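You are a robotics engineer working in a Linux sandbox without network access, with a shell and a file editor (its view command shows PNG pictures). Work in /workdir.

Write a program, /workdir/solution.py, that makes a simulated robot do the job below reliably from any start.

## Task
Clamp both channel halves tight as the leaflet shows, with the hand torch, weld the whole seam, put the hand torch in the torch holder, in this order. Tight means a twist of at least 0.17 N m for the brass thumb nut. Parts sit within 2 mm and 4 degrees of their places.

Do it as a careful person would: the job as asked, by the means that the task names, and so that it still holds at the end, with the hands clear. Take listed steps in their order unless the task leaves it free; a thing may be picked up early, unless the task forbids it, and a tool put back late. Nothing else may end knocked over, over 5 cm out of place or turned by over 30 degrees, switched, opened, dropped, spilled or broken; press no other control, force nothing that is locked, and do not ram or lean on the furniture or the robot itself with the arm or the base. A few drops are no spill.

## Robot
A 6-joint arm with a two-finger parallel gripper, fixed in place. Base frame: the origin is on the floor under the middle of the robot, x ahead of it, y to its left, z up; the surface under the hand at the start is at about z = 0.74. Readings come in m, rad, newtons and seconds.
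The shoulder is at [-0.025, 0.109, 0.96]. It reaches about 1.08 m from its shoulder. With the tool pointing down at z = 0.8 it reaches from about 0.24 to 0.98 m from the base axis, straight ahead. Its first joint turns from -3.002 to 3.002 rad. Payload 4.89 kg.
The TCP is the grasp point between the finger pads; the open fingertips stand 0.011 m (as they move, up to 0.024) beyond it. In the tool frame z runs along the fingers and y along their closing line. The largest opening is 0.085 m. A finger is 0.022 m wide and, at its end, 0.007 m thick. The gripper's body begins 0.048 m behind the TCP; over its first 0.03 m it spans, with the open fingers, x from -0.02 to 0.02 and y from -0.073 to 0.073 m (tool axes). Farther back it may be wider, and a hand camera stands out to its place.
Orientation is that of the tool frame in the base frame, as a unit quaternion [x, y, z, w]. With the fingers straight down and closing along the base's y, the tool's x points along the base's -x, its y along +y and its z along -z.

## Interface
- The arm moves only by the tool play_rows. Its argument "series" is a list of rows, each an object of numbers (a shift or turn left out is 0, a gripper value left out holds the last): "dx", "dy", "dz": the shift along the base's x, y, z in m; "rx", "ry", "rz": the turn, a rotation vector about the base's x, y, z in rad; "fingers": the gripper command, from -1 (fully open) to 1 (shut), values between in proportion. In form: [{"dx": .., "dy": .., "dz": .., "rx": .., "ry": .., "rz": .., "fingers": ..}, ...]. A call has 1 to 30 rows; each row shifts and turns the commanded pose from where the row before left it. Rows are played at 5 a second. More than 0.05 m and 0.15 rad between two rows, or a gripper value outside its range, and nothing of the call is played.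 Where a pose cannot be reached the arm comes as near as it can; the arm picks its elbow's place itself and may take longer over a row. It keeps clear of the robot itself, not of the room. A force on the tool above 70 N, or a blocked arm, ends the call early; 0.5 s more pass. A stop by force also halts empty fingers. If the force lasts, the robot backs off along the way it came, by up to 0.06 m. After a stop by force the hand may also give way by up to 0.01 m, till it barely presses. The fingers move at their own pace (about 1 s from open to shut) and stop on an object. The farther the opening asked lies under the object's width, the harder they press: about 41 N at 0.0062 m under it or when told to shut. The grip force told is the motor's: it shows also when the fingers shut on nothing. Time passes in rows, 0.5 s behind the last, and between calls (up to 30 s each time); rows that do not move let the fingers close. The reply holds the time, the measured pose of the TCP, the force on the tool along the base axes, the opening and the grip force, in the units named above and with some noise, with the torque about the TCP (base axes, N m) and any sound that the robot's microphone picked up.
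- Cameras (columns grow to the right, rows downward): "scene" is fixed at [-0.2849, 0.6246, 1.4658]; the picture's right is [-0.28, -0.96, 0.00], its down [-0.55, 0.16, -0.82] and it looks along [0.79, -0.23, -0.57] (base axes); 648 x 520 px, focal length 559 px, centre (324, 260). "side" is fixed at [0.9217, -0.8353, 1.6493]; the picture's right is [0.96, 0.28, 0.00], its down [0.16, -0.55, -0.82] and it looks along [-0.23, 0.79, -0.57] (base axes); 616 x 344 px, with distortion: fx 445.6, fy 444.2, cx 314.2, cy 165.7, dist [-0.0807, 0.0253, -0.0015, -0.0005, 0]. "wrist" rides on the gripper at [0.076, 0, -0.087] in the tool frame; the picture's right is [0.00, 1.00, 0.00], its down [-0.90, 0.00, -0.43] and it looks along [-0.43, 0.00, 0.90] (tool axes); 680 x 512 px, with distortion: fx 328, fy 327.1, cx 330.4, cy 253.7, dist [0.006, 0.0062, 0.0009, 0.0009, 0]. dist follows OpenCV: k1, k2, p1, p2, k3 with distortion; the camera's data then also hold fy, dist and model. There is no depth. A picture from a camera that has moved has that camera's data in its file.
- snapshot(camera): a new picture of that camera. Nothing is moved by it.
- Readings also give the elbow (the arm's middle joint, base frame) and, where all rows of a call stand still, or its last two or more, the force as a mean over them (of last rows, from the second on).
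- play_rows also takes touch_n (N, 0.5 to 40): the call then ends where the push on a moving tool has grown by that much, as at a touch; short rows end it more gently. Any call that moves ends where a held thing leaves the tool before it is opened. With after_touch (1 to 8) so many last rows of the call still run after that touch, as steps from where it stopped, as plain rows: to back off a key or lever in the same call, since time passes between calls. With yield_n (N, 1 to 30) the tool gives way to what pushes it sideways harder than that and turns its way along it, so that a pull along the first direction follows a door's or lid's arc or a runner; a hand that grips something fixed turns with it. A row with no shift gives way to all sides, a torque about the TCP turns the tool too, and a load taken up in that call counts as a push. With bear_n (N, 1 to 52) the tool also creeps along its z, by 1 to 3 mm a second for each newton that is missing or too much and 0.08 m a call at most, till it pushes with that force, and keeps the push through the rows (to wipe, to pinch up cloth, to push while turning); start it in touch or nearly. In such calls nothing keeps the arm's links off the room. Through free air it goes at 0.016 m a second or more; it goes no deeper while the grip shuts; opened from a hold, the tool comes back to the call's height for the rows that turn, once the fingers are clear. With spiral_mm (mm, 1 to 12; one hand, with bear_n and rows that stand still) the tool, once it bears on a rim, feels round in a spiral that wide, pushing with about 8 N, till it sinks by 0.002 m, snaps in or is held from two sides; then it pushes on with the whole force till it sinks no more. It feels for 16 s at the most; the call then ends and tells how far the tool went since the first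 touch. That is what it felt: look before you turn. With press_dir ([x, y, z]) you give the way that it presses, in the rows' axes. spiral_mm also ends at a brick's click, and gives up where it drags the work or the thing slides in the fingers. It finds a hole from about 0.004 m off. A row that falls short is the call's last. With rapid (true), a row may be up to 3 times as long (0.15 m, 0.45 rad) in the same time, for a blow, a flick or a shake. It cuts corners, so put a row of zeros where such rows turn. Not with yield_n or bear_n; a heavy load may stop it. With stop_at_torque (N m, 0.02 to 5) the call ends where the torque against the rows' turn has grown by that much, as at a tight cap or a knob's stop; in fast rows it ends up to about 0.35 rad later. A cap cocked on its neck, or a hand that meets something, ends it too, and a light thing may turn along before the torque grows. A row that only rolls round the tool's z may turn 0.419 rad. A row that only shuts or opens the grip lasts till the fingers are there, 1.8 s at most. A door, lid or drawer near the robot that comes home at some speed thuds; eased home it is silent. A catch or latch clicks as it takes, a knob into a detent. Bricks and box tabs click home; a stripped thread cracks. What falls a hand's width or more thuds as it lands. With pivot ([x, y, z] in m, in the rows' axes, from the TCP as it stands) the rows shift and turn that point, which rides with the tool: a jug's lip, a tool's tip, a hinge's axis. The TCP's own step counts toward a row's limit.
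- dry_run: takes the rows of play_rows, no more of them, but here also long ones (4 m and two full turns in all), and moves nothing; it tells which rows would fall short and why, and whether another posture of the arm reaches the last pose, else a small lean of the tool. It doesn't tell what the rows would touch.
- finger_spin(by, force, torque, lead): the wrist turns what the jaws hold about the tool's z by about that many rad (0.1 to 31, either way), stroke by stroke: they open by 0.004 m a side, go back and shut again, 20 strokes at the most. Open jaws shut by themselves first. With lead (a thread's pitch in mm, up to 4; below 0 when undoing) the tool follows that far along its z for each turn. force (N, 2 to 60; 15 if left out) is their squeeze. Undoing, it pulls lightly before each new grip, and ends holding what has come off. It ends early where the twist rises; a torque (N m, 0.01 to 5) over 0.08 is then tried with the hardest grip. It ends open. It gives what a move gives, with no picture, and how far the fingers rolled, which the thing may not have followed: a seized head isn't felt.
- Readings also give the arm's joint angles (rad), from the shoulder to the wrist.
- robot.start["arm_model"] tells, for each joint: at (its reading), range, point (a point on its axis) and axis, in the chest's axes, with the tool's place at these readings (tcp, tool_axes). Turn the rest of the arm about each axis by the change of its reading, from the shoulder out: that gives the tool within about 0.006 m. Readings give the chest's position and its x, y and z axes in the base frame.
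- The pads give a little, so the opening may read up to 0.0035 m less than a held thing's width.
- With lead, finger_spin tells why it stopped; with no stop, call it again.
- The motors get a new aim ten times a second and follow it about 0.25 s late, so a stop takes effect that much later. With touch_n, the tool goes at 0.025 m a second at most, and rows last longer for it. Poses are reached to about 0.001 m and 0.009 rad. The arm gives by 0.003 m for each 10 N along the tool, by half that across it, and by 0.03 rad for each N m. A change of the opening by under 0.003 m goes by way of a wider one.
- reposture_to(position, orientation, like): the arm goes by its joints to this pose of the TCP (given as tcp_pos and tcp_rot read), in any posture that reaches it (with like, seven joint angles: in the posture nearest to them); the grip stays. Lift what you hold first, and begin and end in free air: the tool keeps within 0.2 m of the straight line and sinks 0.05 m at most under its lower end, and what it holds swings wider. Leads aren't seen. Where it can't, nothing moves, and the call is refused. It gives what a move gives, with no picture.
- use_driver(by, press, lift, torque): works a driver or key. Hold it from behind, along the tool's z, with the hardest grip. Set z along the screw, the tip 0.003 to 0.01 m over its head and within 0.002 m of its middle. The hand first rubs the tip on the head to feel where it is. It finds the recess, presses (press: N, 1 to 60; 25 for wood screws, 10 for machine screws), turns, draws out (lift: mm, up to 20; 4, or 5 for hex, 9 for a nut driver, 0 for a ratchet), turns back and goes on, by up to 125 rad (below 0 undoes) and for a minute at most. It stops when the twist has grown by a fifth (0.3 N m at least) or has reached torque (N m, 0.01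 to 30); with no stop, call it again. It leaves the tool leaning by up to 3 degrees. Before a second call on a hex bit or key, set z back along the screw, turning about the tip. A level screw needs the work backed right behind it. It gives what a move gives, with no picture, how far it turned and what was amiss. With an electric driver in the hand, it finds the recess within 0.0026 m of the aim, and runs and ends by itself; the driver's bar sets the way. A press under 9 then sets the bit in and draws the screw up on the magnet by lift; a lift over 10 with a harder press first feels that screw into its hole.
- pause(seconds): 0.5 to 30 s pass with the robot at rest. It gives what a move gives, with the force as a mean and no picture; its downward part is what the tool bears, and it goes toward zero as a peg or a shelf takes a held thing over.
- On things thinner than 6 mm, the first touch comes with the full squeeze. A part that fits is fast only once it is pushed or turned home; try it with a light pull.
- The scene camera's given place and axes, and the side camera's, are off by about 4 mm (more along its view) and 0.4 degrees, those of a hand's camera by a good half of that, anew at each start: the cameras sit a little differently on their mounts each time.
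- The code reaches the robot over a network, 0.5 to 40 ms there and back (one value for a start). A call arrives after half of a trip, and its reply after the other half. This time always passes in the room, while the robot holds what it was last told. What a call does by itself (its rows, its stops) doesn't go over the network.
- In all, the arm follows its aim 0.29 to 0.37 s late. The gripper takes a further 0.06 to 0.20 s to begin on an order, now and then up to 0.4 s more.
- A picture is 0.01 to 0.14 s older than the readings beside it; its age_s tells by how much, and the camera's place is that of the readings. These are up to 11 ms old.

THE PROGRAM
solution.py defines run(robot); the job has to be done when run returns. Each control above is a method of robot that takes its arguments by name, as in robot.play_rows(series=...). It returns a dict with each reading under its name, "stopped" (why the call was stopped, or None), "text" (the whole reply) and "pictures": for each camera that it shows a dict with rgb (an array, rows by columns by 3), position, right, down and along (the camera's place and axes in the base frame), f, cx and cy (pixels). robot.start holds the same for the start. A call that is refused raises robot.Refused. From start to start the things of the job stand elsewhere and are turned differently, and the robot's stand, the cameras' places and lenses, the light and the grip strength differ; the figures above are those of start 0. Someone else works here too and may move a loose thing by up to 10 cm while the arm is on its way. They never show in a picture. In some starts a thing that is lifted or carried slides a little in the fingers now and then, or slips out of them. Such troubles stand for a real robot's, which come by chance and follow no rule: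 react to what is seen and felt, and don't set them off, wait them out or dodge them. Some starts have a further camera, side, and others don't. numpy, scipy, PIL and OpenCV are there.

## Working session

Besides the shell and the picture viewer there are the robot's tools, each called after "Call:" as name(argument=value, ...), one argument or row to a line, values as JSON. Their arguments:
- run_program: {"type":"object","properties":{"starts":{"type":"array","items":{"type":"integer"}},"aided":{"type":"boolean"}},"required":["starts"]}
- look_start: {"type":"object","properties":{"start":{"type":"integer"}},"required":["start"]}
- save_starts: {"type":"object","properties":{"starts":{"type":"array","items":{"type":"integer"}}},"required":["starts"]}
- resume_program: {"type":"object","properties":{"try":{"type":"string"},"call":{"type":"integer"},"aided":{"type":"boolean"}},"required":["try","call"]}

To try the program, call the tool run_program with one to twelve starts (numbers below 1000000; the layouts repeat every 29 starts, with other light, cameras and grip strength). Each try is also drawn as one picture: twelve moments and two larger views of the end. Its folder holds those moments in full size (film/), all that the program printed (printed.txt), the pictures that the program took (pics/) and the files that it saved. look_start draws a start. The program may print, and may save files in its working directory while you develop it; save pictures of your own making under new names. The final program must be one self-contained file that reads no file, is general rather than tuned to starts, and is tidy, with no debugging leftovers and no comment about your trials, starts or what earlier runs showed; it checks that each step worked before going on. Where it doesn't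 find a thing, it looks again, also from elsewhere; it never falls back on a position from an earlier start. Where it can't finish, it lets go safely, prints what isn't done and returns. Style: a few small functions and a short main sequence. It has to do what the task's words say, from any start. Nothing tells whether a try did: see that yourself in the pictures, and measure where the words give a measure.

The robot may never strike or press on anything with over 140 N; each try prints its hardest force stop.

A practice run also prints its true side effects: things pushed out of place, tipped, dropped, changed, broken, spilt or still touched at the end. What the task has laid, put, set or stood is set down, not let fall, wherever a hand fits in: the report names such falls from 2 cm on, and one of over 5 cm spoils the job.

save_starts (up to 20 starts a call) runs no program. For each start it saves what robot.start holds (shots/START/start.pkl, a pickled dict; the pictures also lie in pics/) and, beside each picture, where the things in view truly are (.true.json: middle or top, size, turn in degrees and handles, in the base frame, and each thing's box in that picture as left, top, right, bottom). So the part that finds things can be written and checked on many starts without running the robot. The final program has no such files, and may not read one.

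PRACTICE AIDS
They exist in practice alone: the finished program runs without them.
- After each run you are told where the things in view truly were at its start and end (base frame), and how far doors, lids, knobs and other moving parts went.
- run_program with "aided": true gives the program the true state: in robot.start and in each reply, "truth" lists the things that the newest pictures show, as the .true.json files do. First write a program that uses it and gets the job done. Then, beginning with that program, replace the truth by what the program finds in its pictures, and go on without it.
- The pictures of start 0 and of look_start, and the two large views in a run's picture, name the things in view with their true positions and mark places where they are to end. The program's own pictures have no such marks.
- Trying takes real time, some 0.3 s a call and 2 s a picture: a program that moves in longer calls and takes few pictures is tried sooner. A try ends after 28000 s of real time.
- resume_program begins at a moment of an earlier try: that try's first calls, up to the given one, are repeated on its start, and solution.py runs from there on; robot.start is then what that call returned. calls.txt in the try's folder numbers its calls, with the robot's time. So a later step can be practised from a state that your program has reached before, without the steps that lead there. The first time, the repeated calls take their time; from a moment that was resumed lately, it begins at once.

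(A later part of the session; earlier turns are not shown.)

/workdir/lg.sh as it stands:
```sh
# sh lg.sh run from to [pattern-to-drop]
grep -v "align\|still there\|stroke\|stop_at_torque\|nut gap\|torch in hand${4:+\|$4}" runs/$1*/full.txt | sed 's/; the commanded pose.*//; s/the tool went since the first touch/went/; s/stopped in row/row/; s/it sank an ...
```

Call:
resume_program(
  try="031_start73",
  call=455,
  aided=true,
)

```text
start 73: the program ran to its end; ended at 2228 s after 515 calls; force stops 2, the hardest at 70 N; side effects: none; picture: runs/036_start73/film.png
truly, at the start (base frame, m): copper backing bar middle [0.601, 0.53, 0.757], turned -45.0 degrees; side stop middle [0.561, 0.135, 0.751], turned -95.0 degrees; steel channel half middle [0.253, 0.343, 0.756], turned -151.0 degrees; blue hold-down bar middle [0.353, 0.678, 0.758], turned -45.0 degrees; side stop middle [0.603, 0.319, 0.751], turned -132.0 degrees; steel channel half middle [0.291, 0.567, 0.756], turned 121.0 degrees; blue hold-down bar middle [0.39, 0.715, 0.758], turned -45.0 degrees; brass thumb nut middle [0.697, 0.347, 0.761], turned 176.0 degrees; brass thumb nut middle [0.681, 0.267, 0.761], turned 76.0 degrees; brass thumb nut middle [0.806, 0.151, 0.749], turned 112.0 degrees; brass thumb nut middle [0.705, 0.083, 0.749], turned 157.0 degrees; hand torch middle [0.75, 0.192, 0.829], turned -45.0 degrees; seam jig middle [0.506, 0.435, 0.759], turned -45.0 degrees; torch holder top [0.735, 0.177, 0.747], turned -45.0 degrees; hand torch cable middle [0.815, 0.438, 0.773]
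truly, at the end (base frame, m): copper backing bar middle [0.505, 0.435, 0.75], turned -45.0 degrees; side stop middle [0.461, 0.391, 0.758], turned 135.0 degrees; steel channel half middle [0.486, 0.415, 0.771], turned 135.0 degrees; blue hold-down bar middle [0.522, 0.452, 0.764], turned 135.0 degrees; side stop middle [0.55, 0.479, 0.758], turned 135.0 degrees; steel channel half middle [0.526, 0.454, 0.771], turned -45.0 degrees; blue hold-down bar middle [0.489, 0.418, 0.764], turned 135.0 degrees; brass thumb nut middle [0.597, 0.378, 0.779], turned -36.0 degrees; brass thumb nut middle [0.448, 0.526, 0.779], turned -159.0 degrees; brass thumb nut middle [0.563, 0.344, 0.779], turned -127.0 degrees; brass thumb nut middle [0.414, 0.492, 0.779], turned -11.0 degrees; hand torch middle [0.75, 0.193, 0.829], turned -45.0 degrees; seam jig middle [0.506, 0.435, 0.759], turned -45.0 degrees; torch holder top [0.735, 0.177, 0.747], turned -45.0 degrees; hand torch cable middle [0.814, 0.419, 0.773]
 180.00
[669] NOTE in hand 0.67 [-2.7  -0.04  2.56 -0.37  1.    0.25]
[671] NOTE in hand 0.68 [ 0.27  0.11 -0.06  0.07 -0.35 -0.31]
[673] NOTE down [ 0.21 -0.78 -3.07 -0.15  0.15 -0.06] [-0.07 -0.07 -4.8 ]
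[685] NOTE truth [346.68  -0.08  89.8 ] 0
[690] NOTE dropped 0.70
[691] NOTE truth [131.03   5.19  70.73] 90
[709] NOTE torch 0.74 [55.37 -4.35 52.18] -143.08 91.20 [132.12   5.34  69.7 ]
[709] NOTE plan 32 10 48 48 [ 150. -240.   17.] 90.00 165.38 180.00
[720] NOTE in hand 0.62 [-0.08 -0.49  3.75 -0.04 -7.58 -0.28]
[722] NOTE in hand 0.65 [ 0.02 -0.18  0.61  0.66  0.01  0.03]
[727] NOTE down [ 1.16  1.49  3.32 -0.12 -0.18  0.08] [-0.21 -0.07 -3.3 ]
[747] NOTE torch 0.74 [ 150.61 -238.22   17.75] -111.98 90.71 [ 194.31 -172.07   20.29]
[747] NOTE plan 50 12 66 66 [345.  -64.8 159.5] 0.00 129.27 140.00
[752] TROUBLE the fingers met something by the torch
[772] NOTE torch 0.72 [ 150.49 -238.36   17.73] -95.96 90.16 [ 194.07 -172.11   19.55]
[772] NOTE plan 50 9 66 66 [345.  -64.8 159.5] 0.00 149.81 120.00
[783] NOTE in hand 0.53 [-1.27  0.15  1.34 -0.11 -0.59  0.47]
[785] NOTE in hand 0.51 [-1.28  0.17  1.3  -0.14 -0.81  0.45]
[787] NOTE down [-0.79  0.47 -3.1   0.19 -0.05 -0.03] [ 0.64  0.07 -5.4 ]
[807] NOTE torch 0.58 [333.12 -60.55 141.15] -7.00 17.12 [354.25   2.52  97.93]
[807] NOTE plan 36 0 52 52 [345.  -64.8 140.5] 0.00 162.88 180.00
[816] TROUBLE stopped in row 3: the force on the tool passed its limit at 70 N (the readings are from after the stop); the commanded pose is now the m
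[837] NOTE torch 0.56 [330.2  -61.36 144.1 ] -6.19 14.02 [347.95   2.93 101.15]
[837] NOTE plan 36 0 52 52 [345.  -64.8 140.5] 0.00 165.98 180.00
[847] NOTE in hand 0.67 [ 0.12 -0.46  2.56  0.35  1.3   1.69]
[849] NOTE in hand 0.69 [ 0.01  0.    0.   -0.02  0.01 -0.04]
[854] NOTE down [-1.32  1.58 -3.88  0.45 -0.19 -0.28] [-0.07  0.35 -3.2 ]
[864] NOTE truth [341.74   3.46  93.79] 2
[871] NOTE dropped 1.00
[872] NOTE truth [87.18  2.42 68.72] 90
[890] NOTE torch 0.77 [10.13  0.82 51.97] -147.69 90.60 [88.02  1.77 66.94]
[890] NOTE plan 50 12 59 66 [345.  -64.8 159.5] 0.00 128.25 140.00
[897] TROUBLE the fingers met something by the torch
[917] NOTE torch 0.75 [11.58 -1.93 51.78] -150.88 91.40 [89.6   0.9  65.82]
[917] NOTE plan 50 15 59 66 [345.  -64.8 159.5] 0.00 122.83 145.00
[929] NOTE in hand 0.72 [-0.19 -1.09  0.52 -0.83 -0.39  0.61]
[931] NOTE in hand 0.72 [ 0.22 -0.13 -0.35 -0.25 -0.07 -0.21]
[934] NOTE down [ 0.64  0.24 -3.74 -0.06  0.13  0.17] [ 0.   0.  -5.5]
```

```bash
cd /workdir && sh lg.sh 036_start73 455 1000 | cut -c1-200 | grep -v "align\|torch in hand\|NOTE in hand"
```

```text
[457] torch home [-0.22 -0.21 0. 0. 0. -0.07] 0.97
[462] at grasp [ 0.65 -0.65 1.15 0.37 -0.12 0.02] [-0.14 0.28 0.4 ]
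[463] gripped 36.10 [-0.11 -0.18 0.24]
[464] offsets [ 1.72 -4.32 1.5 -0.96 -1.44]
[465] NOTE truth [345.27 -0.08 89.79] 0
[469] > {} t 1075.20 F [0.0, -0.2, 0.6] M [0.04, -0.01, 0.03] w 0.05 | heard: thud, thud
[470] NOTE dropped 0.45
[471] NOTE truth [224.33 -27.47 45.75] 75
[473] torch home [-0.27 -1.41 0. 0. -0. 0.07] 0.00
[489] NOTE torch 0.71 [154.46 -61.69 38.09] -75.14 74.77 [225.76 -27.45 44.06]
[489] NOTE plan 50 9 66 66 [345. -64.8 159.5] 0.00 151.58 130.00
[493] at grasp [ 0.83 -0.96 1.85 0.08 0.1 -0.12] [ 0.14 -0.57 0.3 ]
[494] gripped 50.20 [-0.16 0.02 -0.02]
[495] lifted 50.20 [-0.57 -0.99 -4.2 ] 34.10
[502] NOTE down [ 0.48 -0.47 -2.26 -0.04 0.07 0.24] [-0.14 -0.14 -5.8 ]
[506] torch home [-0.02 -0.29 0. 0. 0. 1.82] 0.00
[522] NOTE torch 0.59 [328.63 -58.85 142.23] -9.25 18.26 [353.14 2.88 98.85]
[522] NOTE plan 36 0 52 52 [345. -64.8 140.5] 0.00 161.74 180.00
[528] at grasp [-0.04 0.35 -0.13 -0.13 0.13 -0.08] [-0.36 -0.92 0.7 ]
[529] gripped 35.80 [0.1 0.17 0.08]
[530] lifted 35.80 [ 0.14 -0.56 -5.5 ] 35.30
[537] NOTE down [ 0.59 -0.57 -1.97 0.14 0.09 -0.15] [-0.28 -0.42 -4.2 ]
[541] torch home [ 0.32 5.44 0. 0. 0. 12.81] 0.31
[557] NOTE torch 0.49 [340.11 -67.82 131.44] -4.50 11.20 [353.53 -6.91 82.43]
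[557] TROUBLE the torch is not in sight
[561] torch home [-1.08 5.34 0. 0. 0. 14.56] 0.34
[577] NOTE torch 0.57 [340.24 -65.84 134.38] -4.31 12.14 [354.59 -1.59 90.13]
[577] NOTE plan 36 0 52 52 [345. -64.8 140.5] 0.00 167.86 180.00
[584] at grasp [ 0.47 0.52 0.15 0.16 -0.25 0.28] [ 0.49 -0.21 -0.5 ]
[585] gripped 35.70 [-0.88 -0.14 0.26]
[586] lifted 35.70 [ 0.14 -0.42 -5.5 ] 34.40
[587] > {} t 1364.60 F [-0.1, 1.2, -5.0] M [0.0, 0.25, 0.02] w 0.04 | stops so far: 1, the hardest at 70 N / row 4: the force on the tool passed its limit at 70 N (the readings are from after the stop
[587] TROUBLE row 4: the force on the tool passed its limit at 70 N (the readings are from after the stop)
[588] > {'touch_n': 5} t 1367.30 F [0.5, 0.4, -5.4] M [-0.13, 0.19, -0.01] w 0.04 | stops so far: 1, the hardest at 70 N / row 11: touch
[589] > {} t 1369.10 F [0.2, -1.6, 0.9] M [-0.02, -0.02, 0.01] w 0.04 | stops so far: 1, the hardest at 70 N
[590] > {} t 1370.80 F [0.3, -0.3, 0.1] M [0.0, 0.03, 0.01] w 0.04 | stops so far: 1, the hardest at 70 N
[591] > {} t 1372.70 F [0.0, 0.0, 0.5] M [-0.01, 0.0, 0.03] w 0.06 | stops so far: 1, the hardest at 70 N
[592] torch home [ 0.35 0.03 0. 0. -0. -0.22] 0.97
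[593] > {} t 1374.10 F [-0.5, 0.1, 0.8] M [0.02, -0.01, 0.0] w 0.06 | stops so far: 1, the hardest at 70 N
[594] > {} t 1375.20 F [-0.3, -0.2, -0.7] M [0.01, 0.01, -0.05] w 0.06 | stops so far: 1, the hardest at 70 N
[595] > {'touch_n': 10} t 1377.70 F [1.0, 0.4, 1.2] M [-0.03, -0.02, -0.01] w 0.06 | stops so far: 1, the hardest at 70 N
[595] at grasp [ 0.19 -0.18 0.45 -0.17 0.15 -0.09] [0.43 0.99 1.2 ]
[596] > {} t 1379.20 F [-2.7, -0.7, 1.9] M [-0.22, 0.4, 0.0] w 0.04 | stops so far: 1, the hardest at 70 N
[596] gripped 36.20 [-0.23 -0.04 0.22]
[597] offsets [-0.78 -6.01 1.26 -0.98 -1.72]
[598] NOTE truth [346.68 1.33 89.8 ] 0
[599] > {} t 1381.70 F [-0.5, 1.0, -4.5] M [-0.23, 0.17, 0.02] w 0.04 | stops so far: 1, the hardest at 70 N
[601] > {} t 1383.10 F [0.3, -1.1, -5.4] M [-0.22, 0.13, -0.04] w 0.04 | stops so far: 1, the hardest at 70 N
[602] > {} t 1384.20 F [0.2, 0.3, -0.5] M [-0.03, -0.01, 0.0] w 0.05 | heard: thud, thud / stops so far: 1, the hardest at 70 N
[603] > {} t 1386.70 F [0.0, 0.6, 0.1] M [-0.03, 0.0, 0.01] w 0.05 | stops so far: 1, the hardest at 70 N
[603] NOTE dropped 0.20
[604] NOTE truth [224.96 -80.5 37.74] 90
[605] > {} t 1388.40 F [-0.5, -0.5, 0.4] M [0.01, -0.01, -0.01] w 0.06 | stops so far: 1, the hardest at 70 N
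[606] torch home [ 0.01 -1.18 0. 0. 0. 0.3 ] 0.00
[607] > {} t 1390.20 F [-0.2, 0.2, -0.4] M [0.04, 0.01, 0.03] w 0.09 | stops so far: 1, the hardest at 70 N
[609] > {} t 1392.20 F [-0.1, 0.2, 0.2] M [-0.04, 0.0, -0.03] w 0.09 | stops so far: 1, the hardest at 70 N
[611] > {} t 1394.60 F [0.8, -0.4, -0.4] M [0.0, 0.01, -0.01] w 0.09 | stops so far: 1, the hardest at 70 N
[613] > {} t 1396.50 F [-0.6, 0.0, 0.1] M [-0.01, -0.03, -0.03] w 0.09 | stops so far: 1, the hardest at 70 N
[615] > {} t 1400.50 F [0.8, 1.3, -0.5] M [0.01, 0.02, -0.03] w 0.09 | stops so far: 1, the hardest at 70 N
[617] > {} t 1403.50 F [1.1, 0.2, -0.1] M [-0.01, 0.01, -0.03] w 0.09 | stops so far: 1, the hardest at 70 N
[619] > {} t 1406.40 F [-0.1, -0.3, -0.5] M [-0.03, 0.02, 0.02] w 0.09 | stops so far: 1, the hardest at 70 N
[621] > {} t 1409.40 F [-0.7, 1.0, -0.2] M [0.04, 0.02, -0.01] w 0.09 | stops so far: 1, the hardest at 70 N
[622] NOTE torch 0.74 [ 166.25 -129.96 22.91] -108.86 90.73 [225.76 -79.69 37.87]
[622] NOTE plan 50 9 66 66 [345. -64.8 159.5] 0.00 137.67 130.00
[623] > {} t 1441.20 F [-0.9, 0.7, -0.6] M [0.01, -0.01, 0.01] w 0.07 | stops so far: 1, the hardest at 70 N
[625] > {} t 1443.10 F [0.2, -1.4, 0.4] M [0.02, 0.01, 0.01] w 0.07 | stops so far: 1, the hardest at 70 N
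[626] > {} t 1444.20 F [-0.2, 0.7, -0.2] M [0.0, 0.0, 0.0] w 0.07 | stops so far: 1, the hardest at 70 N
[627] > {} t 1445.30 F [0.0, -0.1, -0.3] M [0.0, -0.01, -0.01] w 0.07 | stops so far: 1, the hardest at 70 N
[628] > {'touch_n': 10} t 1447.00 F [-0.4, 0.2, 1.0] M [0.04, -0.01, 0.0] w 0.07 | stops so far: 1, the hardest at 70 N
[628] at grasp [-1.11 -0.21 -0.15 0.12 -0.27 -0.04] [-0.42 -0.14 1. ]
[629] > {} t 1449.00 F [-0.7, 1.2, -0.6] M [0.01, -0.05, -0.01] w 0.05 | stops so far: 1, the hardest at 70 N
[629] gripped 49.80 [-0.05 -0.04 0.16]
[630] > {} t 1450.70 F [-0.3, 0.8, -4.0] M [-0.1, -0.01, -0.02] w 0.05 | stops so far: 1, the hardest at 70 N
[630] lifted 49.80 [-0.78 0.36 -4. ] 34.80
[631] > {} t 1455.90 F [-0.3, 0.9, -5.2] M [-0.28, 0.16, 0.02] w 0.05 | stops so far: 1, the hardest at 70 N
[632] > {} t 1457.20 F [-0.2, 0.5, -5.5] M [-0.33, 0.15, -0.01] w 0.05 | stops so far: 1, the hardest at 70 N
[634] > {} t 1460.70 F [-0.1, -0.1, -5.1] M [-0.31, 0.12, 0.04] w 0.05 | stops so far: 1, the hardest at 70 N
[636] > {} t 1464.00 F [-0.6, 0.6, -6.3] M [-0.32, 0.18, 0.05] w 0.05 | stops so far: 1, the hardest at 70 N
[637] > {} t 1465.10 F [0.5, 1.1, -5.4] M [-0.33, 0.13, 0.03] w 0.05 | stops so far: 1, the hardest at 70 N
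[638] > {'touch_n': 6} t 1469.00 F [-0.4, 0.0, -4.9] M [-0.3, 0.12, 0.05] w 0.05 | stops so far: 1, the hardest at 70 N
[638] NOTE down [ 0.52 -0.46 -2.97 0.1 -0.06 -0.04] [-0.28 -0.28 -4.9 ]
[639] > {} t 1470.30 F [-0.8, 0.5, -0.1] M [0.01, 0.0, -0.01] w 0.07 | stops so far: 1, the hardest at 70 N
[640] > {} t 1472.20 F [-0.1, 0.1, 0.1] M [-0.01, 0.0, 0.01] w 0.07 | stops so far: 1, the hardest at 70 N
[641] > {} t 1477.10 F [-0.5, -1.1, 0.3] M [0.0, 0.04, -0.01] w 0.06 | stops so far: 1, the hardest at 70 N
[642] torch home [-0.17 -1.18 -0. -0. -0. -0.6 ] 0.00
[643] > {} t 1479.00 F [-0.2, -0.4, 0.5] M [0.0, -0.02, 0.0] w 0.09 | stops so far: 1, the hardest at 70 N
[645] > {} t 1480.90 F [-1.2, 1.2, 0.5] M [0.02, 0.01, 0.01] w 0.09 | stops so far: 1, the hardest at 70 N
[647] > {} t 1483.50 F [0.3, -0.3, -0.3] M [0.0, -0.01, -0.03] w 0.09 | stops so far: 1, the hardest at 70 N
[649] > {} t 1485.50 F [0.7, -0.5, -0.2] M [0.01, 0.0, 0.01] w 0.09 | stops so far: 1, the hardest at 70 N
[651] > {} t 1489.40 F [-0.1, 0.0, 0.6] M [0.04, 0.03, 0.0] w 0.09 | stops so far: 1, the hardest at 70 N
[653] > {} t 1492.40 F [-0.2, 0.3, -0.6] M [-0.03, -0.01, 0.03] w 0.09 | stops so far: 1, the hardest at 70 N
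[655] > {} t 1495.40 F [0.4, 0.2, 0.2] M [0.02, -0.03, -0.02] w 0.09 | stops so far: 1, the hardest at 70 N
[657] > {} t 1498.40 F [0.4, -0.8, -0.4] M [0.01, -0.01, 0.03] w 0.09 | stops so far: 1, the hardest at 70 N
[658] NOTE torch 0.60 [324.61 -60.97 143.69] -9.69 20.17 [351.12 -0.15 100.22]
[658] NOTE plan 36 0 52 52 [345. -64.8 140.5] 0.00 159.83 180.00
[659] > {} t 1531.70 F [0.6, -0.4, 0.1] M [0.02, 0.01, 0.0] w 0.05 | stops so far: 1, the hardest at 70 N
[661] > {} t 1533.60 F [-0.2, 0.1, 0.4] M [0.01, 0.0, 0.02] w 0.05 | stops so far: 1, the hardest at 70 N
[662] > {} t 1534.70 F [-0.1, -0.2, 0.2] M [0.01, 0.01, -0.02] w 0.05 | stops so far: 1, the hardest at 70 N
[663] > {} t 1535.80 F [-0.6, 0.7, 0.1] M [-0.03, -0.01, -0.01] w 0.05 | stops so far: 1, the hardest at 70 N
[664] > {'touch_n': 10} t 1537.50 F [0.1, -0.6, 0.0] M [0.03, -0.02, -0.01] w 0.05 | stops so far: 1, the hardest at 70 N
[664] at grasp [ 0.31 -0.02 -0.36 -0.09 -0.03 0.04] [ 0.49 -0.35 0. ]
[665] > {} t 1538.80 F [-0.3, 0.7, 0.0] M [0.02, -0.04, -0.05] w 0.04 | stops so far: 1, the hardest at 70 N
[665] gripped 35.90 [-0.23 -0.04 0.25]
[666] > {} t 1540.50 F [-0.1, 0.1, -4.5] M [-0.11, 0.19, 0.05] w 0.04 | stops so far: 1, the hardest at 70 N
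[666] lifted 35.90 [-0.14 0. -4.5 ] 35.00
[667] > {} t 1544.20 F [-0.5, 0.1, -4.3] M [-0.22, 0.21, 0.03] w 0.04 | stops so far: 1, the hardest at 70 N
[668] > {} t 1545.50 F [-0.1, 0.4, -5.6] M [-0.21, 0.19, 0.07] w 0.04 | stops so far: 1, the hardest at 70 N
[670] > {} t 1549.30 F [-0.2, -0.4, -5.7] M [-0.2, 0.17, 0.04] w 0.04 | stops so far: 1, the hardest at 70 N
[672] > {} t 1552.80 F [0.3, -0.5, -5.8] M [-0.22, 0.15, 0.03] w 0.04 | stops so far: 1, the hardest at 70 N
[673] > {'touch_n': 6} t 1557.50 F [-0.1, 0.0, -4.8] M [-0.23, 0.11, -0.04] w 0.04 | stops so far: 1, the hardest at 70 N
[673] NOTE down [ 0.21 -0.78 -3.07 -0.15 0.15 -0.06] [-0.07 -0.07 -4.8 ]
[674] > {} t 1558.80 F [-0.5, 0.1, 0.5] M [0.0, -0.01, -0.02] w 0.05 | stops so far: 1, the hardest at 70 N
[675] > {} t 1561.00 F [0.0, 0.4, 0.8] M [-0.02, 0.02, 0.01] w 0.05 | stops so far: 1, the hardest at 70 N
[676] > {} t 1562.70 F [0.5, 0.9, 0.2] M [0.02, 0.0, -0.01] w 0.06 | stops so far: 1, the hardest at 70 N
[677] torch home [-0.01 -1.71 0. 0. 0. -0.47] 0.97
[678] > {} t 1564.10 F [0.6, 0.2, 0.7] M [0.0, 0.01, 0.03] w 0.06 | stops so far: 1, the hardest at 70 N
[679] > {} t 1565.20 F [0.0, 0.1, 0.3] M [0.03, 0.04, 0.02] w 0.06 | stops so far: 1, the hardest at 70 N
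[680] > {} t 1566.30 F [-0.6, -0.2, 0.3] M [0.02, -0.01, -0.02] w 0.06 | stops so far: 1, the hardest at 70 N
[681] > {} t 1567.40 F [-0.2, 0.0, -0.3] M [-0.01, 0.0, -0.04] w 0.06 | stops so far: 1, the hardest at 70 N
[682] > {'touch_n': 10} t 1569.90 F [0.2, 0.0, 0.4] M [0.03, 0.0, -0.02] w 0.06 | stops so far: 1, the hardest at 70 N
[682] at grasp [ 1.19 -0.42 0.35 -0.2 -0.21 0.1 ] [0.14 0.14 0.4 ]
[683] > {} t 1571.40 F [-1.8, -1.1, 3.2] M [-0.28, 0.2, -0.02] w 0.04 | stops so far: 1, the hardest at 70 N
[683] gripped 35.90 [-0.38 -0.3 0.16]
[684] offsets [ 2.33 -3.14 1.25 -1.43 0.53]
[685] NOTE truth [346.68 -0.08 89.8 ] 0
[686] > {} t 1573.80 F [0.8, -0.3, -4.4] M [-0.26, 0.17, 0.02] w 0.04 | stops so far: 1, the hardest at 70 N
[688] > {} t 1576.60 F [-0.5, -0.7, -4.6] M [-0.24, 0.08, -0.1] w 0.04 | stops so far: 1, the hardest at 70 N
[689] > {} t 1577.70 F [0.0, -0.3, 0.0] M [-0.02, -0.02, 0.01] w 0.05 | heard: thud / stops so far: 1, the hardest at 70 N
[690] > {} t 1580.20 F [0.3, -0.1, 0.4] M [-0.01, -0.02, 0.01] w 0.05 | stops so far: 1, the hardest at 70 N
[690] NOTE dropped 0.70
[691] NOTE truth [131.03 5.19 70.73] 90
[692] > {} t 1582.80 F [-0.6, 0.4, 0.9] M [0.0, -0.03, 0.01] w 0.06 | stops so far: 1, the hardest at 70 N
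[693] torch home [ 0.67 0.38 -0. -0. 0. 1.57] 0.00
[694] > {} t 1584.60 F [0.2, -0.4, -0.2] M [-0.02, 0.0, -0.01] w 0.09 | stops so far: 1, the hardest at 70 N
[696] > {} t 1586.50 F [-0.1, -0.6, 0.4] M [0.02, -0.01, 0.02] w 0.09 | stops so far: 1, the hardest at 70 N
[698] > {} t 1589.10 F [0.4, -0.2, -0.7] M [-0.01, 0.0, 0.01] w 0.09 | stops so far: 1, the hardest at 70 N
[700] > {} t 1591.10 F [-0.2, -0.3, 0.3] M [0.01, 0.02, -0.01] w 0.09 | stops so far: 1, the hardest at 70 N
[702] > {} t 1595.10 F [-0.7, -0.2, -0.2] M [-0.02, -0.01, 0.0] w 0.09 | stops so far: 1, the hardest at 70 N
[704] > {} t 1597.80 F [-0.4, -0.8, -0.4] M [0.05, 0.02, -0.02] w 0.09 | stops so far: 1, the hardest at 70 N
[706] > {} t 1600.80 F [-0.6, 0.1, 0.0] M [0.02, 0.0, -0.02] w 0.09 | stops so far: 1, the hardest at 70 N
[708] > {} t 1603.80 F [1.0, -0.7, 0.4] M [0.02, -0.01, -0.01] w 0.09 | stops so far: 1, the hardest at 70 N
[709] NOTE torch 0.74 [55.37 -4.35 52.18] -143.08 91.20 [132.12 5.34 69.7 ]
[709] NOTE plan 32 10 48 48 [ 150. -240. 17.] 90.00 165.38 180.00
[710] > {} t 1639.10 F [0.1, 0.1, -0.4] M [0.01, 0.01, 0.01] w 0.05 | stops so far: 1, the hardest at 70 N
[712] > {} t 1641.00 F [0.2, -1.0, -0.6] M [-0.03, 0.0, -0.02] w 0.05 | stops so far: 1, the hardest at 70 N
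[713] > {} t 1642.10 F [-0.4, 0.9, 0.7] M [0.0, -0.02, -0.01] w 0.05 | stops so far: 1, the hardest at 70 N
[714] > {} t 1643.20 F [-0.1, 0.1, -0.3] M [0.03, 0.02, -0.03] w 0.05 | stops so far: 1, the hardest at 70 N
[715] > {'touch_n': 10} t 1644.90 F [-0.2, 0.9, 0.1] M [-0.01, -0.02, 0.01] w 0.05 | stops so far: 1, the hardest at 70 N
[715] at grasp [ 0.52 -0.25 1.42 0.13 0.32 0.11] [-0.78 0.5 0.1 ]
[716] > {} t 1646.20 F [0.3, -0.5, -0.2] M [0.07, 0.02, 0.02] w 0.03 | stops so far: 1, the hardest at 70 N
[716] gripped 32.10 [-0.04 -0.02 -0.06]
[717] > {} t 1647.90 F [1.0, 1.0, -4.6] M [0.13, -0.1, 0.01] w 0.03 | stops so far: 1, the hardest at 70 N
[717] lifted 32.10 [ 0. 1.42 -4.6 ] 34.70
[718] > {} t 1651.30 F [0.0, -0.3, -3.0] M [0.2, -0.12, 0.02] w 0.03 | stops so far: 1, the hardest at 70 N
[719] > {} t 1652.60 F [0.5, 0.8, -3.9] M [0.21, -0.1, 0.05] w 0.03 | stops so far: 1, the hardest at 70 N
[721] > {} t 1656.70 F [-0.9, -0.8, -3.8] M [0.26, -0.16, 0.04] w 0.03 | stops so far: 1, the hardest at 70 N
[723] > {} t 1660.70 F [-0.4, 0.6, -3.9] M [0.28, -0.21, 0.03] w 0.03 | stops so far: 1, the hardest at 70 N
[724] > {} t 1661.80 F [-0.7, -0.1, -4.1] M [0.21, -0.16, 0.06] w 0.03 | stops so far: 1, the hardest at 70 N
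[725] > {} t 1662.90 F [-0.4, 0.4, -4.7] M [0.28, -0.18, 0.06] w 0.03 | stops so far: 1, the hardest at 70 N
[726] > {} t 1664.00 F [-0.2, -1.1, -4.6] M [0.28, -0.21, 0.02] w 0.03 | stops so far: 1, the hardest at 70 N
[727] > {'touch_n': 6} t 1665.70 F [-0.2, 0.1, -3.3] M [0.26, -0.27, 0.05] w 0.03 | stops so far: 1, the hardest at 70 N / row 5: touch
[727] NOTE down [ 1.16 1.49 3.32 -0.12 -0.18 0.08] [-0.21 -0.07 -3.3 ]
[728] > {} t 1667.00 F [0.1, -0.3, -0.7] M [0.0, 0.01, 0.01] w 0.05 | stops so far: 1, the hardest at 70 N
[729] > {} t 1669.10 F [-0.3, -0.9, 0.4] M [-0.02, -0.02, -0.02] w 0.05 | stops so far: 1, the hardest at 70 N
[730] > {} t 1672.00 F [-1.0, -0.1, 0.2] M [-0.02, 0.01, 0.0] w 0.06 | stops so far: 1, the hardest at 70 N
[731] torch home [ 0.19 0.72 -0. -0. 0. 0.19] 0.00
[732] > {} t 1673.80 F [0.1, -0.6, -0.2] M [0.03, -0.01, -0.01] w 0.09 | stops so far: 1, the hardest at 70 N
[734] > {} t 1675.80 F [0.6, 0.1, -0.6] M [-0.01, -0.04, -0.01] w 0.09 | stops so far: 1, the hardest at 70 N
[736] > {} t 1678.20 F [0.2, -0.6, -0.4] M [0.0, 0.0, 0.01] w 0.09 | stops so far: 1, the hardest at 70 N
[738] > {} t 1680.20 F [0.6, -1.3, 0.4] M [-0.01, -0.03, 0.03] w 0.09 | stops so far: 1, the hardest at 70 N
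< truncated lines 171-224 >
...58 [333.12 -60.55 141.15] -7.00 17.12 [354.25 2.52 97.93]
[807] NOTE plan 36 0 52 52 [345. -64.8 140.5] 0.00 162.88 180.00
[808] > {} t 1885.50 F [0.3, 0.6, -0.2] M [0.01, 0.0, 0.02] w 0.05 | stops so far: 1, the hardest at 70 N
[810] > {} t 1887.40 F [0.3, 0.6, 0.3] M [-0.04, 0.0, -0.01] w 0.05 | stops so far: 1, the hardest at 70 N
[811] > {} t 1888.50 F [0.5, 0.3, -0.3] M [-0.02, 0.01, -0.01] w 0.05 | stops so far: 1, the hardest at 70 N
[812] > {} t 1889.60 F [1.0, 0.4, -0.2] M [-0.01, 0.02, 0.02] w 0.05 | stops so far: 1, the hardest at 70 N
[813] > {'touch_n': 10} t 1891.30 F [0.9, -0.3, -0.7] M [-0.01, 0.05, 0.02] w 0.05 | stops so far: 1, the hardest at 70 N
[813] at grasp [-0.77 0.31 -0.8 -0.04 -0.11 0.03] [ 0.85 0.42 -0.7 ]
[814] > {} t 1892.60 F [-0.3, -0.6, 0.5] M [0.04, 0.02, -0.1] w 0.04 | stops so far: 1, the hardest at 70 N
[814] gripped 36.00 [0.42 0.26 0.36]
[815] > {} t 1894.30 F [0.0, 0.0, -5.1] M [-0.14, 0.17, 0.05] w 0.04 | stops so far: 1, the hardest at 70 N
[815] lifted 36.00 [ 0. 0. -5.1] 34.50
[816] > {} t 1896.50 F [0.2, 0.1, -5.9] M [-0.12, 0.12, 0.05] w 0.04 | stops so far: 2, the hardest at 70 N / row 3: the force on the tool passed its limit at 70 N (the readings are from after the sto
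[816] TROUBLE row 3: the force on the tool passed its limit at 70 N (the readings are from after the stop)
[817] > {'touch_n': 5} t 1898.90 F [0.0, 0.3, -4.5] M [-0.08, 0.1, 0.05] w 0.04 | stops so far: 2, the hardest at 70 N / row 10: touch
[818] > {} t 1900.20 F [1.2, -0.4, -0.8] M [-0.01, 0.0, -0.01] w 0.05 | stops so far: 2, the hardest at 70 N
[819] > {} t 1901.90 F [-0.7, 0.8, 0.3] M [0.0, 0.01, 0.0] w 0.05 | stops so far: 2, the hardest at 70 N
[820] > {} t 1904.00 F [0.0, -0.5, 0.7] M [0.01, -0.01, 0.01] w 0.06 | stops so far: 2, the hardest at 70 N
[821] torch home [ 0.69 0.45 -0. 0. -0. -3.76] 0.00
[822] > {} t 1905.80 F [1.1, 0.0, 0.5] M [0.01, 0.0, 0.01] w 0.09 | stops so far: 2, the hardest at 70 N
[824] > {} t 1907.80 F [0.8, -0.6, -0.3] M [0.01, -0.01, 0.0] w 0.09 | stops so far: 2, the hardest at 70 N
[826] > {} t 1910.40 F [0.1, -0.8, -0.3] M [0.01, -0.01, 0.03] w 0.09 | stops so far: 2, the hardest at 70 N
[828] > {} t 1912.60 F [-0.2, -0.2, 1.1] M [0.01, -0.01, -0.01] w 0.09 | stops so far: 2, the hardest at 70 N
[830] > {} t 1916.50 F [0.4, -1.2, -0.6] M [-0.02, 0.02, -0.03] w 0.09 | stops so far: 2, the hardest at 70 N
[832] > {} t 1919.50 F [0.3, 0.2, -0.2] M [-0.02, -0.03, 0.0] w 0.09 | stops so far: 2, the hardest at 70 N
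[834] > {} t 1922.50 F [0.5, -0.1, -0.2] M [0.01, 0.02, -0.02] w 0.09 | stops so far: 2, the hardest at 70 N
[836] > {} t 1925.40 F [-0.2, -0.3, -0.5] M [-0.01, 0.0, 0.01] w 0.09 | stops so far: 2, the hardest at 70 N
[837] NOTE torch 0.56 [330.2 -61.36 144.1 ] -6.19 14.02 [347.95 2.93 101.15]
[837] NOTE plan 36 0 52 52 [345. -64.8 140.5] 0.00 165.98 180.00
[838] > {} t 1957.40 F [0.5, 0.3, 0.2] M [0.01, -0.01, 0.05] w 0.05 | stops so far: 2, the hardest at 70 N
[840] > {} t 1959.20 F [0.1, -0.6, -0.8] M [-0.01, -0.02, 0.01] w 0.05 | stops so far: 2, the hardest at 70 N
[841] > {} t 1960.30 F [0.1, -0.1, 0.7] M [0.01, 0.0, -0.03] w 0.05 | stops so far: 2, the hardest at 70 N
[842] > {'touch_n': 10} t 1962.00 F [0.7, 0.2, 0.4] M [-0.01, -0.04, 0.03] w 0.05 | stops so far: 2, the hardest at 70 N
[842] at grasp [-0.35 0.16 0.32 -0.22 -0.03 0.05] [0.35 0.64 0.4 ]
[843] > {} t 1963.80 F [1.7, -3.4, -1.0] M [-0.02, -0.04, -0.42] w 0.04 | stops so far: 2, the hardest at 70 N
[843] gripped 35.90 [ 1.37 -0.12 0.12]
[844] > {} t 1965.50 F [0.6, -0.3, -5.0] M [-0.18, 0.14, -0.03] w 0.04 | stops so far: 2, the hardest at 70 N
[844] lifted 35.90 [ 0.64 0.21 -5. ] 34.60
[845] > {} t 1968.60 F [-0.2, 0.8, -6.6] M [-0.17, 0.15, 0.05] w 0.04 | stops so far: 2, the hardest at 70 N
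[846] > {} t 1969.90 F [-0.4, 0.7, -6.5] M [-0.23, 0.18, 0.01] w 0.04 | stops so far: 2, the hardest at 70 N
[848] > {} t 1973.70 F [-0.1, 0.1, -5.8] M [-0.24, 0.14, 0.02] w 0.04 | stops so far: 2, the hardest at 70 N
[850] > {} t 1977.20 F [-0.4, 0.7, -4.9] M [-0.16, 0.17, -0.01] w 0.04 | stops so far: 2, the hardest at 70 N
[851] > {} t 1978.20 F [-0.6, 0.4, -5.9] M [-0.26, 0.17, -0.01] w 0.04 | stops so far: 2, the hardest at 70 N
[852] > {} t 1979.30 F [0.3, 0.2, -6.1] M [-0.21, 0.15, 0.05] w 0.04 | stops so far: 2, the hardest at 70 N
[853] > {} t 1980.50 F [-0.2, 0.7, -5.5] M [-0.21, 0.18, 0.01] w 0.04 | stops so far: 2, the hardest at 70 N
[854] > {'touch_n': 6} t 1985.20 F [0.2, 0.3, -3.2] M [-0.02, 0.01, -0.01] w 0.04 | stops so far: 2, the hardest at 70 N
[854] NOTE down [-1.32 1.58 -3.88 0.45 -0.19 -0.28] [-0.07 0.35 -3.2 ]
[855] > {} t 1986.50 F [0.4, -0.5, 0.0] M [0.0, -0.01, -0.01] w 0.05 | stops so far: 2, the hardest at 70 N
[856] > {} t 1988.60 F [-0.1, 0.9, -1.1] M [-0.02, 0.0, 0.0] w 0.05 | stops so far: 2, the hardest at 70 N
[857] > {} t 1990.30 F [0.4, 0.1, -0.3] M [0.0, -0.03, 0.0] w 0.06 | stops so far: 2, the hardest at 70 N
[858] torch home [-0.18 -0.49 0. 0. 0. 1.72] 0.73
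[859] > {} t 1991.70 F [1.0, 0.4, 0.3] M [0.0, 0.03, 0.0] w 0.06 | stops so far: 2, the hardest at 70 N
[860] > {} t 1992.80 F [-0.1, -0.1, 0.1] M [0.04, 0.02, 0.01] w 0.06 | stops so far: 2, the hardest at 70 N
[861] > {'touch_n': 10} t 1995.30 F [-0.9, 0.6, 0.5] M [0.01, 0.0, 0.0] w 0.06 | stops so far: 2, the hardest at 70 N
[861] at grasp [-0.75 0.41 0.75 0.14 -0.06 -0.14] [-1.06 -0.21 0.5 ]
[862] > {} t 1996.80 F [0.7, 0.6, -1.0] M [0.21, -0.19, -0.02] w 0.04 | stops so far: 2, the hardest at 70 N
[862] gripped 36.10 [ 0.28 -0.15 0.24]
[863] offsets [ 0. -0. 0. -0. 0.]
[864] NOTE truth [341.74 3.46 93.79] 2
[865] > {} t 1999.20 F [0.2, 0.0, -5.2] M [-0.27, 0.14, 0.04] w 0.04 | stops so far: 2, the hardest at 70 N
[867] > {} t 2000.60 F [0.1, -0.1, -5.2] M [-0.23, 0.17, 0.03] w 0.04 | stops so far: 2, the hardest at 70 N
[869] > {} t 2004.30 F [-1.0, -0.9, -4.1] M [-0.18, 0.07, -0.11] w 0.04 | stops so far: 2, the hardest at 70 N
[870] > {} t 2005.70 F [-0.2, -0.2, 0.3] M [-0.05, -0.04, 0.02] w 0.05 | heard: thud / stops so far: 2, the hardest at 70 N
[871] > {} t 2008.20 F [0.0, 0.0, 0.8] M [0.03, 0.02, -0.03] w 0.05 | stops so far: 2, the hardest at 70 N
[871] NOTE dropped 1.00
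[872] NOTE truth [87.18 2.42 68.72] 90
[873] > {} t 2011.30 F [1.0, 0.1, -0.2] M [0.01, -0.04, 0.05] w 0.06 | stops so far: 2, the hardest at 70 N
[874] torch home [ 0.49 -0.24 -0. -0. 0. 1.95] 0.00
[875] > {} t 2013.10 F [0.2, -0.2, -0.2] M [-0.02, -0.01, -0.01] w 0.09 | stops so far: 2, the hardest at 70 N
[877] > {} t 2015.10 F [0.1, 0.4, 0.0] M [0.04, 0.02, -0.01] w 0.09 | stops so far: 2, the hardest at 70 N
[879] > {} t 2017.50 F [0.0, -0.3, -0.7] M [0.03, 0.02, 0.0] w 0.09 | stops so far: 2, the hardest at 70 N
[881] > {} t 2019.70 F [-0.4, -0.9, -0.7] M [0.03, 0.0, -0.01] w 0.09 | stops so far: 2, the hardest at 70 N
[883] > {} t 2023.60 F [-1.1, 0.0, 0.6] M [0.03, -0.02, 0.0] w 0.09 | stops so far: 2, the hardest at 70 N
[885] > {} t 2026.60 F [-0.7, 0.5, -0.4] M [0.03, -0.03, -0.01] w 0.09 | stops so far: 2, the hardest at 70 N
[887] > {} t 2029.50 F [-0.5, -0.1, -0.4] M [0.01, 0.05, -0.01] w 0.09 | stops so far: 2, the hardest at 70 N
[889] > {} t 2032.50 F [-0.2, -0.8, 0.0] M [-0.01, 0.0, 0.01] w 0.09 | stops so far: 2, the hardest at 70 N
[890] NOTE torch 0.77 [10.13 0.82 51.97] -147.69 90.60 [88.02 1.77 66.94]
[890] NOTE plan 50 12 59 66 [345. -64.8 159.5] 0.00 128.25 140.00
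[891] > {} t 2066.50 F [0.4, -0.7, 0.2] M [-0.05, -0.04, 0.0] w 0.06 | stops so far: 2, the hardest at 70 N
[893] > {} t 2068.40 F [-0.4, -0.4, 0.2] M [0.01, -0.03, -0.04] w 0.06 | stops so far: 2, the hardest at 70 N
[894] > {} t 2069.50 F [-2.1, -0.6, 2.6] M [-0.03, -0.11, -0.04] w 0.06 | stops so far: 2, the hardest at 70 N
[895] > {} t 2070.60 F [-2.8, -1.2, 6.5] M [-0.09, -0.2, -0.09] w 0.06 | stops so far: 2, the hardest at 70 N
[896] > {} t 2071.70 F [-2.3, -3.8, 7.3] M [-0.09, -0.23, -0.16] w 0.06 | stops so far: 2, the hardest at 70 N
[897] > {'touch_n': 10} t 2072.80 F [0.3, -0.6, -0.3] M [0.0, 0.01, -0.05] w 0.06 | stops so far: 2, the hardest at 70 N / row 3: touch
[897] TROUBLE the fingers met something by the torch
[898] > {} t 2074.10 F [0.5, -0.1, -1.0] M [0.04, 0.0, 0.03] w 0.07 | stops so far: 2, the hardest at 70 N
[899] > {} t 2075.80 F [0.3, 0.5, -0.4] M [-0.02, 0.01, -0.01] w 0.07 | stops so far: 2, the hardest at 70 N
[900] > {} t 2079.60 F [0.3, -0.3, 0.2] M [0.0, 0.0, -0.02] w 0.06 | stops so far: 2, the hardest at 70 N
[901] torch home [ 0.3 0.95 -0. -0. 0. 0.51] 0.00
[902] > {} t 2081.40 F [0.3, 0.0, 0.0] M [0.0, 0.01, 0.03] w 0.09 | stops so far: 2, the hardest at 70 N
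[904] > {} t 2083.40 F [-0.4, -0.1, -0.1] M [-0.02, 0.0, -0.04] w 0.09 | stops so far: 2, the hardest at 70 N
[906] > {} t 2085.70 F [0.8, -0.7, 0.7] M [0.0, 0.0, 0.02] w 0.09 | stops so far: 2, the hardest at 70 N
[908] > {} t 2087.70 F [-0.1, -0.7, -0.1] M [-0.01, 0.0, 0.01] w 0.09 | stops so far: 2, the hardest at 70 N
[910] > {} t 2091.60 F [-0.2, -0.1, 0.5] M [0.03, 0.02, -0.02] w 0.09 | stops so far: 2, the hardest at 70 N
[912] > {} t 2094.60 F [0.4, 0.2, -0.1] M [0.02, -0.02, 0.03] w 0.09 | stops so far: 2, the hardest at 70 N
[914] > {} t 2097.60 F [-0.6, 0.7, -0.5] M [-0.04, 0.03, -0.02] w 0.09 | stops so far: 2, the hardest at 70 N
[916] > {} t 2100.60 F [1.1, -0.7, -0.2] M [0.03, 0.01, 0.04] w 0.09 | stops so far: 2, the hardest at 70 N
[917] NOTE torch 0.75 [11.58 -1.93 51.78] -150.88 91.40 [89.6 0.9 65.82]
[917] NOTE plan 50 15 59 66 [345. -64.8 159.5] 0.00 122.83 145.00
[918] > {} t 2134.90 F [0.0, 0.1, 0.0] M [0.0, 0.01, 0.01] w 0.06 | stops so far: 2, the hardest at 70 N
[920] > {} t 2136.80 F [-0.3, 0.2, -0.2] M [-0.01, 0.01, -0.01] w 0.06 | stops so far: 2, the hardest at 70 N
[921] > {} t 2137.90 F [-0.3, 1.0, -0.6] M [0.01, 0.01, 0.01] w 0.06 | stops so far: 2, the hardest at 70 N
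[922] > {} t 2139.00 F [-0.7, 0.4, 0.5] M [-0.01, 0.0, -0.01] w 0.06 | stops so far: 2, the hardest at 70 N
[923] > {} t 2140.10 F [-0.3, -0.1, 0.7] M [-0.03, 0.0, 0.05] w 0.06 | stops so far: 2, the hardest at 70 N
[924] > {'touch_n': 10} t 2141.80 F [-0.3, 0.0, -0.8] M [0.01, 0.0, 0.0] w 0.06 | stops so far: 2, the hardest at 70 N
[924] at grasp [-0.77 -0.26 0.01 0.13 -0.01 -0.19] [-0.21 -0.21 -0.8 ]
[925] > {} t 2143.80 F [0.2, 0.5, 0.4] M [0.03, 0.03, 0.03] w 0.05 | stops so far: 2, the hardest at 70 N
[925] gripped 50.30 [-0.04 -0.15 0.11]
[926] > {} t 2145.50 F [0.3, -0.6, -4.3] M [-0.05, 0.04, -0.01] w 0.05 | stops so far: 2, the hardest at 70 N
[926] lifted 50.30 [ 0.64 -0.21 -4.3 ] 34.60
[927] > {} t 2151.90 F [-0.7, 1.3, -4.6] M [-0.31, 0.16, 0.03] w 0.05 | stops so far: 2, the hardest at 70 N
[928] > {} t 2153.20 F [-0.1, 0.9, -5.6] M [-0.35, 0.12, 0.07] w 0.05 | stops so far: 2, the hardest at 70 N
[930] > {} t 2156.80 F [0.0, -0.4, -5.9] M [-0.35, 0.16, 0.04] w 0.05 | stops so far: 2, the hardest at 70 N
[932] > {} t 2160.10 F [0.2, -0.6, -5.6] M [-0.31, 0.12, 0.05] w 0.05 | stops so far: 2, the hardest at 70 N
[933] > {} t 2161.20 F [-0.3, 0.5, -5.7] M [-0.29, 0.17, 0.03] w 0.05 | stops so far: 2, the hardest at 70 N
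[934] > {'touch_n': 6} t 2165.30 F [0.0, 0.0, -5.5] M [-0.26, 0.11, 0.02] w 0.05 | stops so far: 2, the hardest at 70 N
[934] NOTE down [ 0.64 0.24 -3.74 -0.06 0.13 0.17] [ 0. 0. -5.5]
[935] > {} t 2166.60 F [0.5, -1.4, -0.2] M [0.02, 0.01, -0.06] w 0.07 | stops so far: 2, the hardest at 70 N
[936] > {} t 2168.50 F [0.3, 0.5, 0.9] M [-0.02, 0.0, -0.01] w 0.07 | stops so far: 2, the hardest at 70 N
[937] > {} t 2173.30 F [0.0, -0.4, 0.3] M [0.02, 0.03, -0.01] w 0.06 | stops so far: 2, the hardest at 70 N
[938] torch home [ 0.08 2.09 0. 0. 0. -0.28] 0.97
[939] > {} t 2174.70 F [-0.2, 0.2, -0.8] M [0.0, -0.02, 0.03] w 0.06 | stops so far: 2, the hardest at 70 N
[940] > {} t 2175.80 F [0.3, -0.1, 0.3] M [-0.01, 0.0, -0.06] w 0.06 | stops so far: 2, the hardest at 70 N
[941] > {'touch_n': 10} t 2178.30 F [-0.8, 0.1, 0.6] M [-0.05, 0.01, 0.02] w 0.06 | stops so far: 2, the hardest at 70 N
[941] at grasp [1.72 0.45 0.25 0.05 0.03 0.11] [-0.64 -0.49 0.6 ]
[942] > {} t 2179.80 F [-1.6, 0.1, -0.2] M [-0.03, -0.01, 0.03] w 0.04 | stops so far: 2, the hardest at 70 N
[942] gripped 35.90 [-1.16 -0.41 0.5 ]
[943] offsets [ 0.63 -2.96 1.4 -1.29 0.49]
[944] > {} t 2182.40 F [0.0, -0.2, -4.7] M [-0.25, 0.19, 0.06] w 0.04 | stops so far: 2, the hardest at 70 N
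[946] > {} t 2186.20 F [-0.2, -0.9, -4.3] M [-0.23, 0.08, -0.13] w 0.04 | stops so far: 2, the hardest at 70 N
[947] > {} t 2188.20 F [-0.5, -1.4, -3.6] M [-0.03, -0.14, -0.16] w 0.04 | stops so far: 2, the hardest at 70 N
[949] > {} t 2191.00 F [0.4, -0.9, -4.3] M [-0.09, 0.0, -0.15] w 0.04 | stops so far: 2, the hardest at 70 N
[950] > {} t 2192.10 F [-0.7, -0.3, -4.3] M [-0.1, -0.01, -0.14] w 0.04 | stops so far: 2, the hardest at 70 N
[951] > {} t 2193.20 F [0.3, -1.3, -5.1] M [-0.07, 0.0, -0.16] w 0.04 | stops so far: 2, the hardest at 70 N
[952] > {'touch_n': 2} t 2195.40 F [-0.7, 0.0, -3.0] M [-0.02, -0.02, -0.17] w 0.04 | stops so far: 2, the hardest at 70 N / row 8: touch
[952] touch [82.59 0.06 17.72] [-0.49 -0.49 -3. ]
[953] > {'bear_n': 5, 'press_dir': [0, 0, -1]} t 2202.10 F [0.5, -1.7, 2.1] M [-0.31, -0.23, -0.01] w 0.04 | stops so far: 2, the hardest at 70 N
[953] pass [-83.96 -0.25 17.7 ] [ 1.55 -0.85 2.1 ]
[954] > {} t 2203.40 F [-0.3, -1.7, -5.0] M [-0.07, 0.01, -0.12] w 0.04 | stops so far: 2, the hardest at 70 N
[955] > {} t 2205.50 F [-0.4, -0.5, -4.2] M [-0.03, -0.07, -0.13] w 0.04 | stops so far: 2, the hardest at 70 N
[956] bare []
[957] > {} t 2207.70 F [-0.8, -0.7, -4.8] M [-0.19, 0.1, -0.09] w 0.04 | stops so far: 2, the hardest at 70 N
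[959] > {} t 2211.50 F [0.1, -0.4, -6.0] M [-0.15, 0.24, 0.13] w 0.04 | stops so far: 2, the hardest at 70 N
[960] > {} t 2212.80 F [-0.3, 0.3, -5.9] M [-0.18, 0.23, 0.14] w 0.04 | stops so far: 2, the hardest at 70 N
[962] > {'touch_n': 6} t 2217.40 F [-0.5, 1.0, -5.0] M [-0.14, 0.14, 0.04] w 0.04 | stops so far: 2, the hardest at 70 N
[963] > {} t 2218.50 F [-0.3, 0.1, -5.1] M [-0.14, 0.16, 0.06] w 0.04 | stops so far: 2, the hardest at 70 N
[964] > {} t 2219.60 F [0.1, -0.1, -6.0] M [-0.12, 0.13, 0.06] w 0.04 | stops so far: 2, the hardest at 70 N
[965] > {} t 2220.70 F [0.1, -0.2, -4.5] M [-0.11, 0.14, 0.05] w 0.04 | stops so far: 2, the hardest at 70 N
[966] > {} t 2221.80 F [-0.6, 0.4, -4.0] M [-0.12, 0.17, 0.1] w 0.04 | stops so far: 2, the hardest at 70 N
[967] > {'touch_n': 5} t 2224.20 F [0.4, -0.7, -3.1] M [0.06, -0.01, 0.03] w 0.04 | stops so far: 2, the hardest at 70 N / row 9: touch
[967] torch down [-1.08 -0.29 -0.26 -0.02 0.12 -0.01] [ 0.78 -0.21 -3.1 ]
[968] > {} t 2226.30 F [-0.2, 0.1, -0.1] M [0.02, -0.01, -0.01] w 0.06 | stops so far: 2, the hardest at 70 N
[969] > {} t 2228.40 F [0.0, -0.1, 0.3] M [0.05, -0.03, -0.03] w 0.06 | stops so far: 2, the hardest at 70 N
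[970] torch home [-0.79 -0.09 0. 0. 0. 0.2 ] 0.97
```

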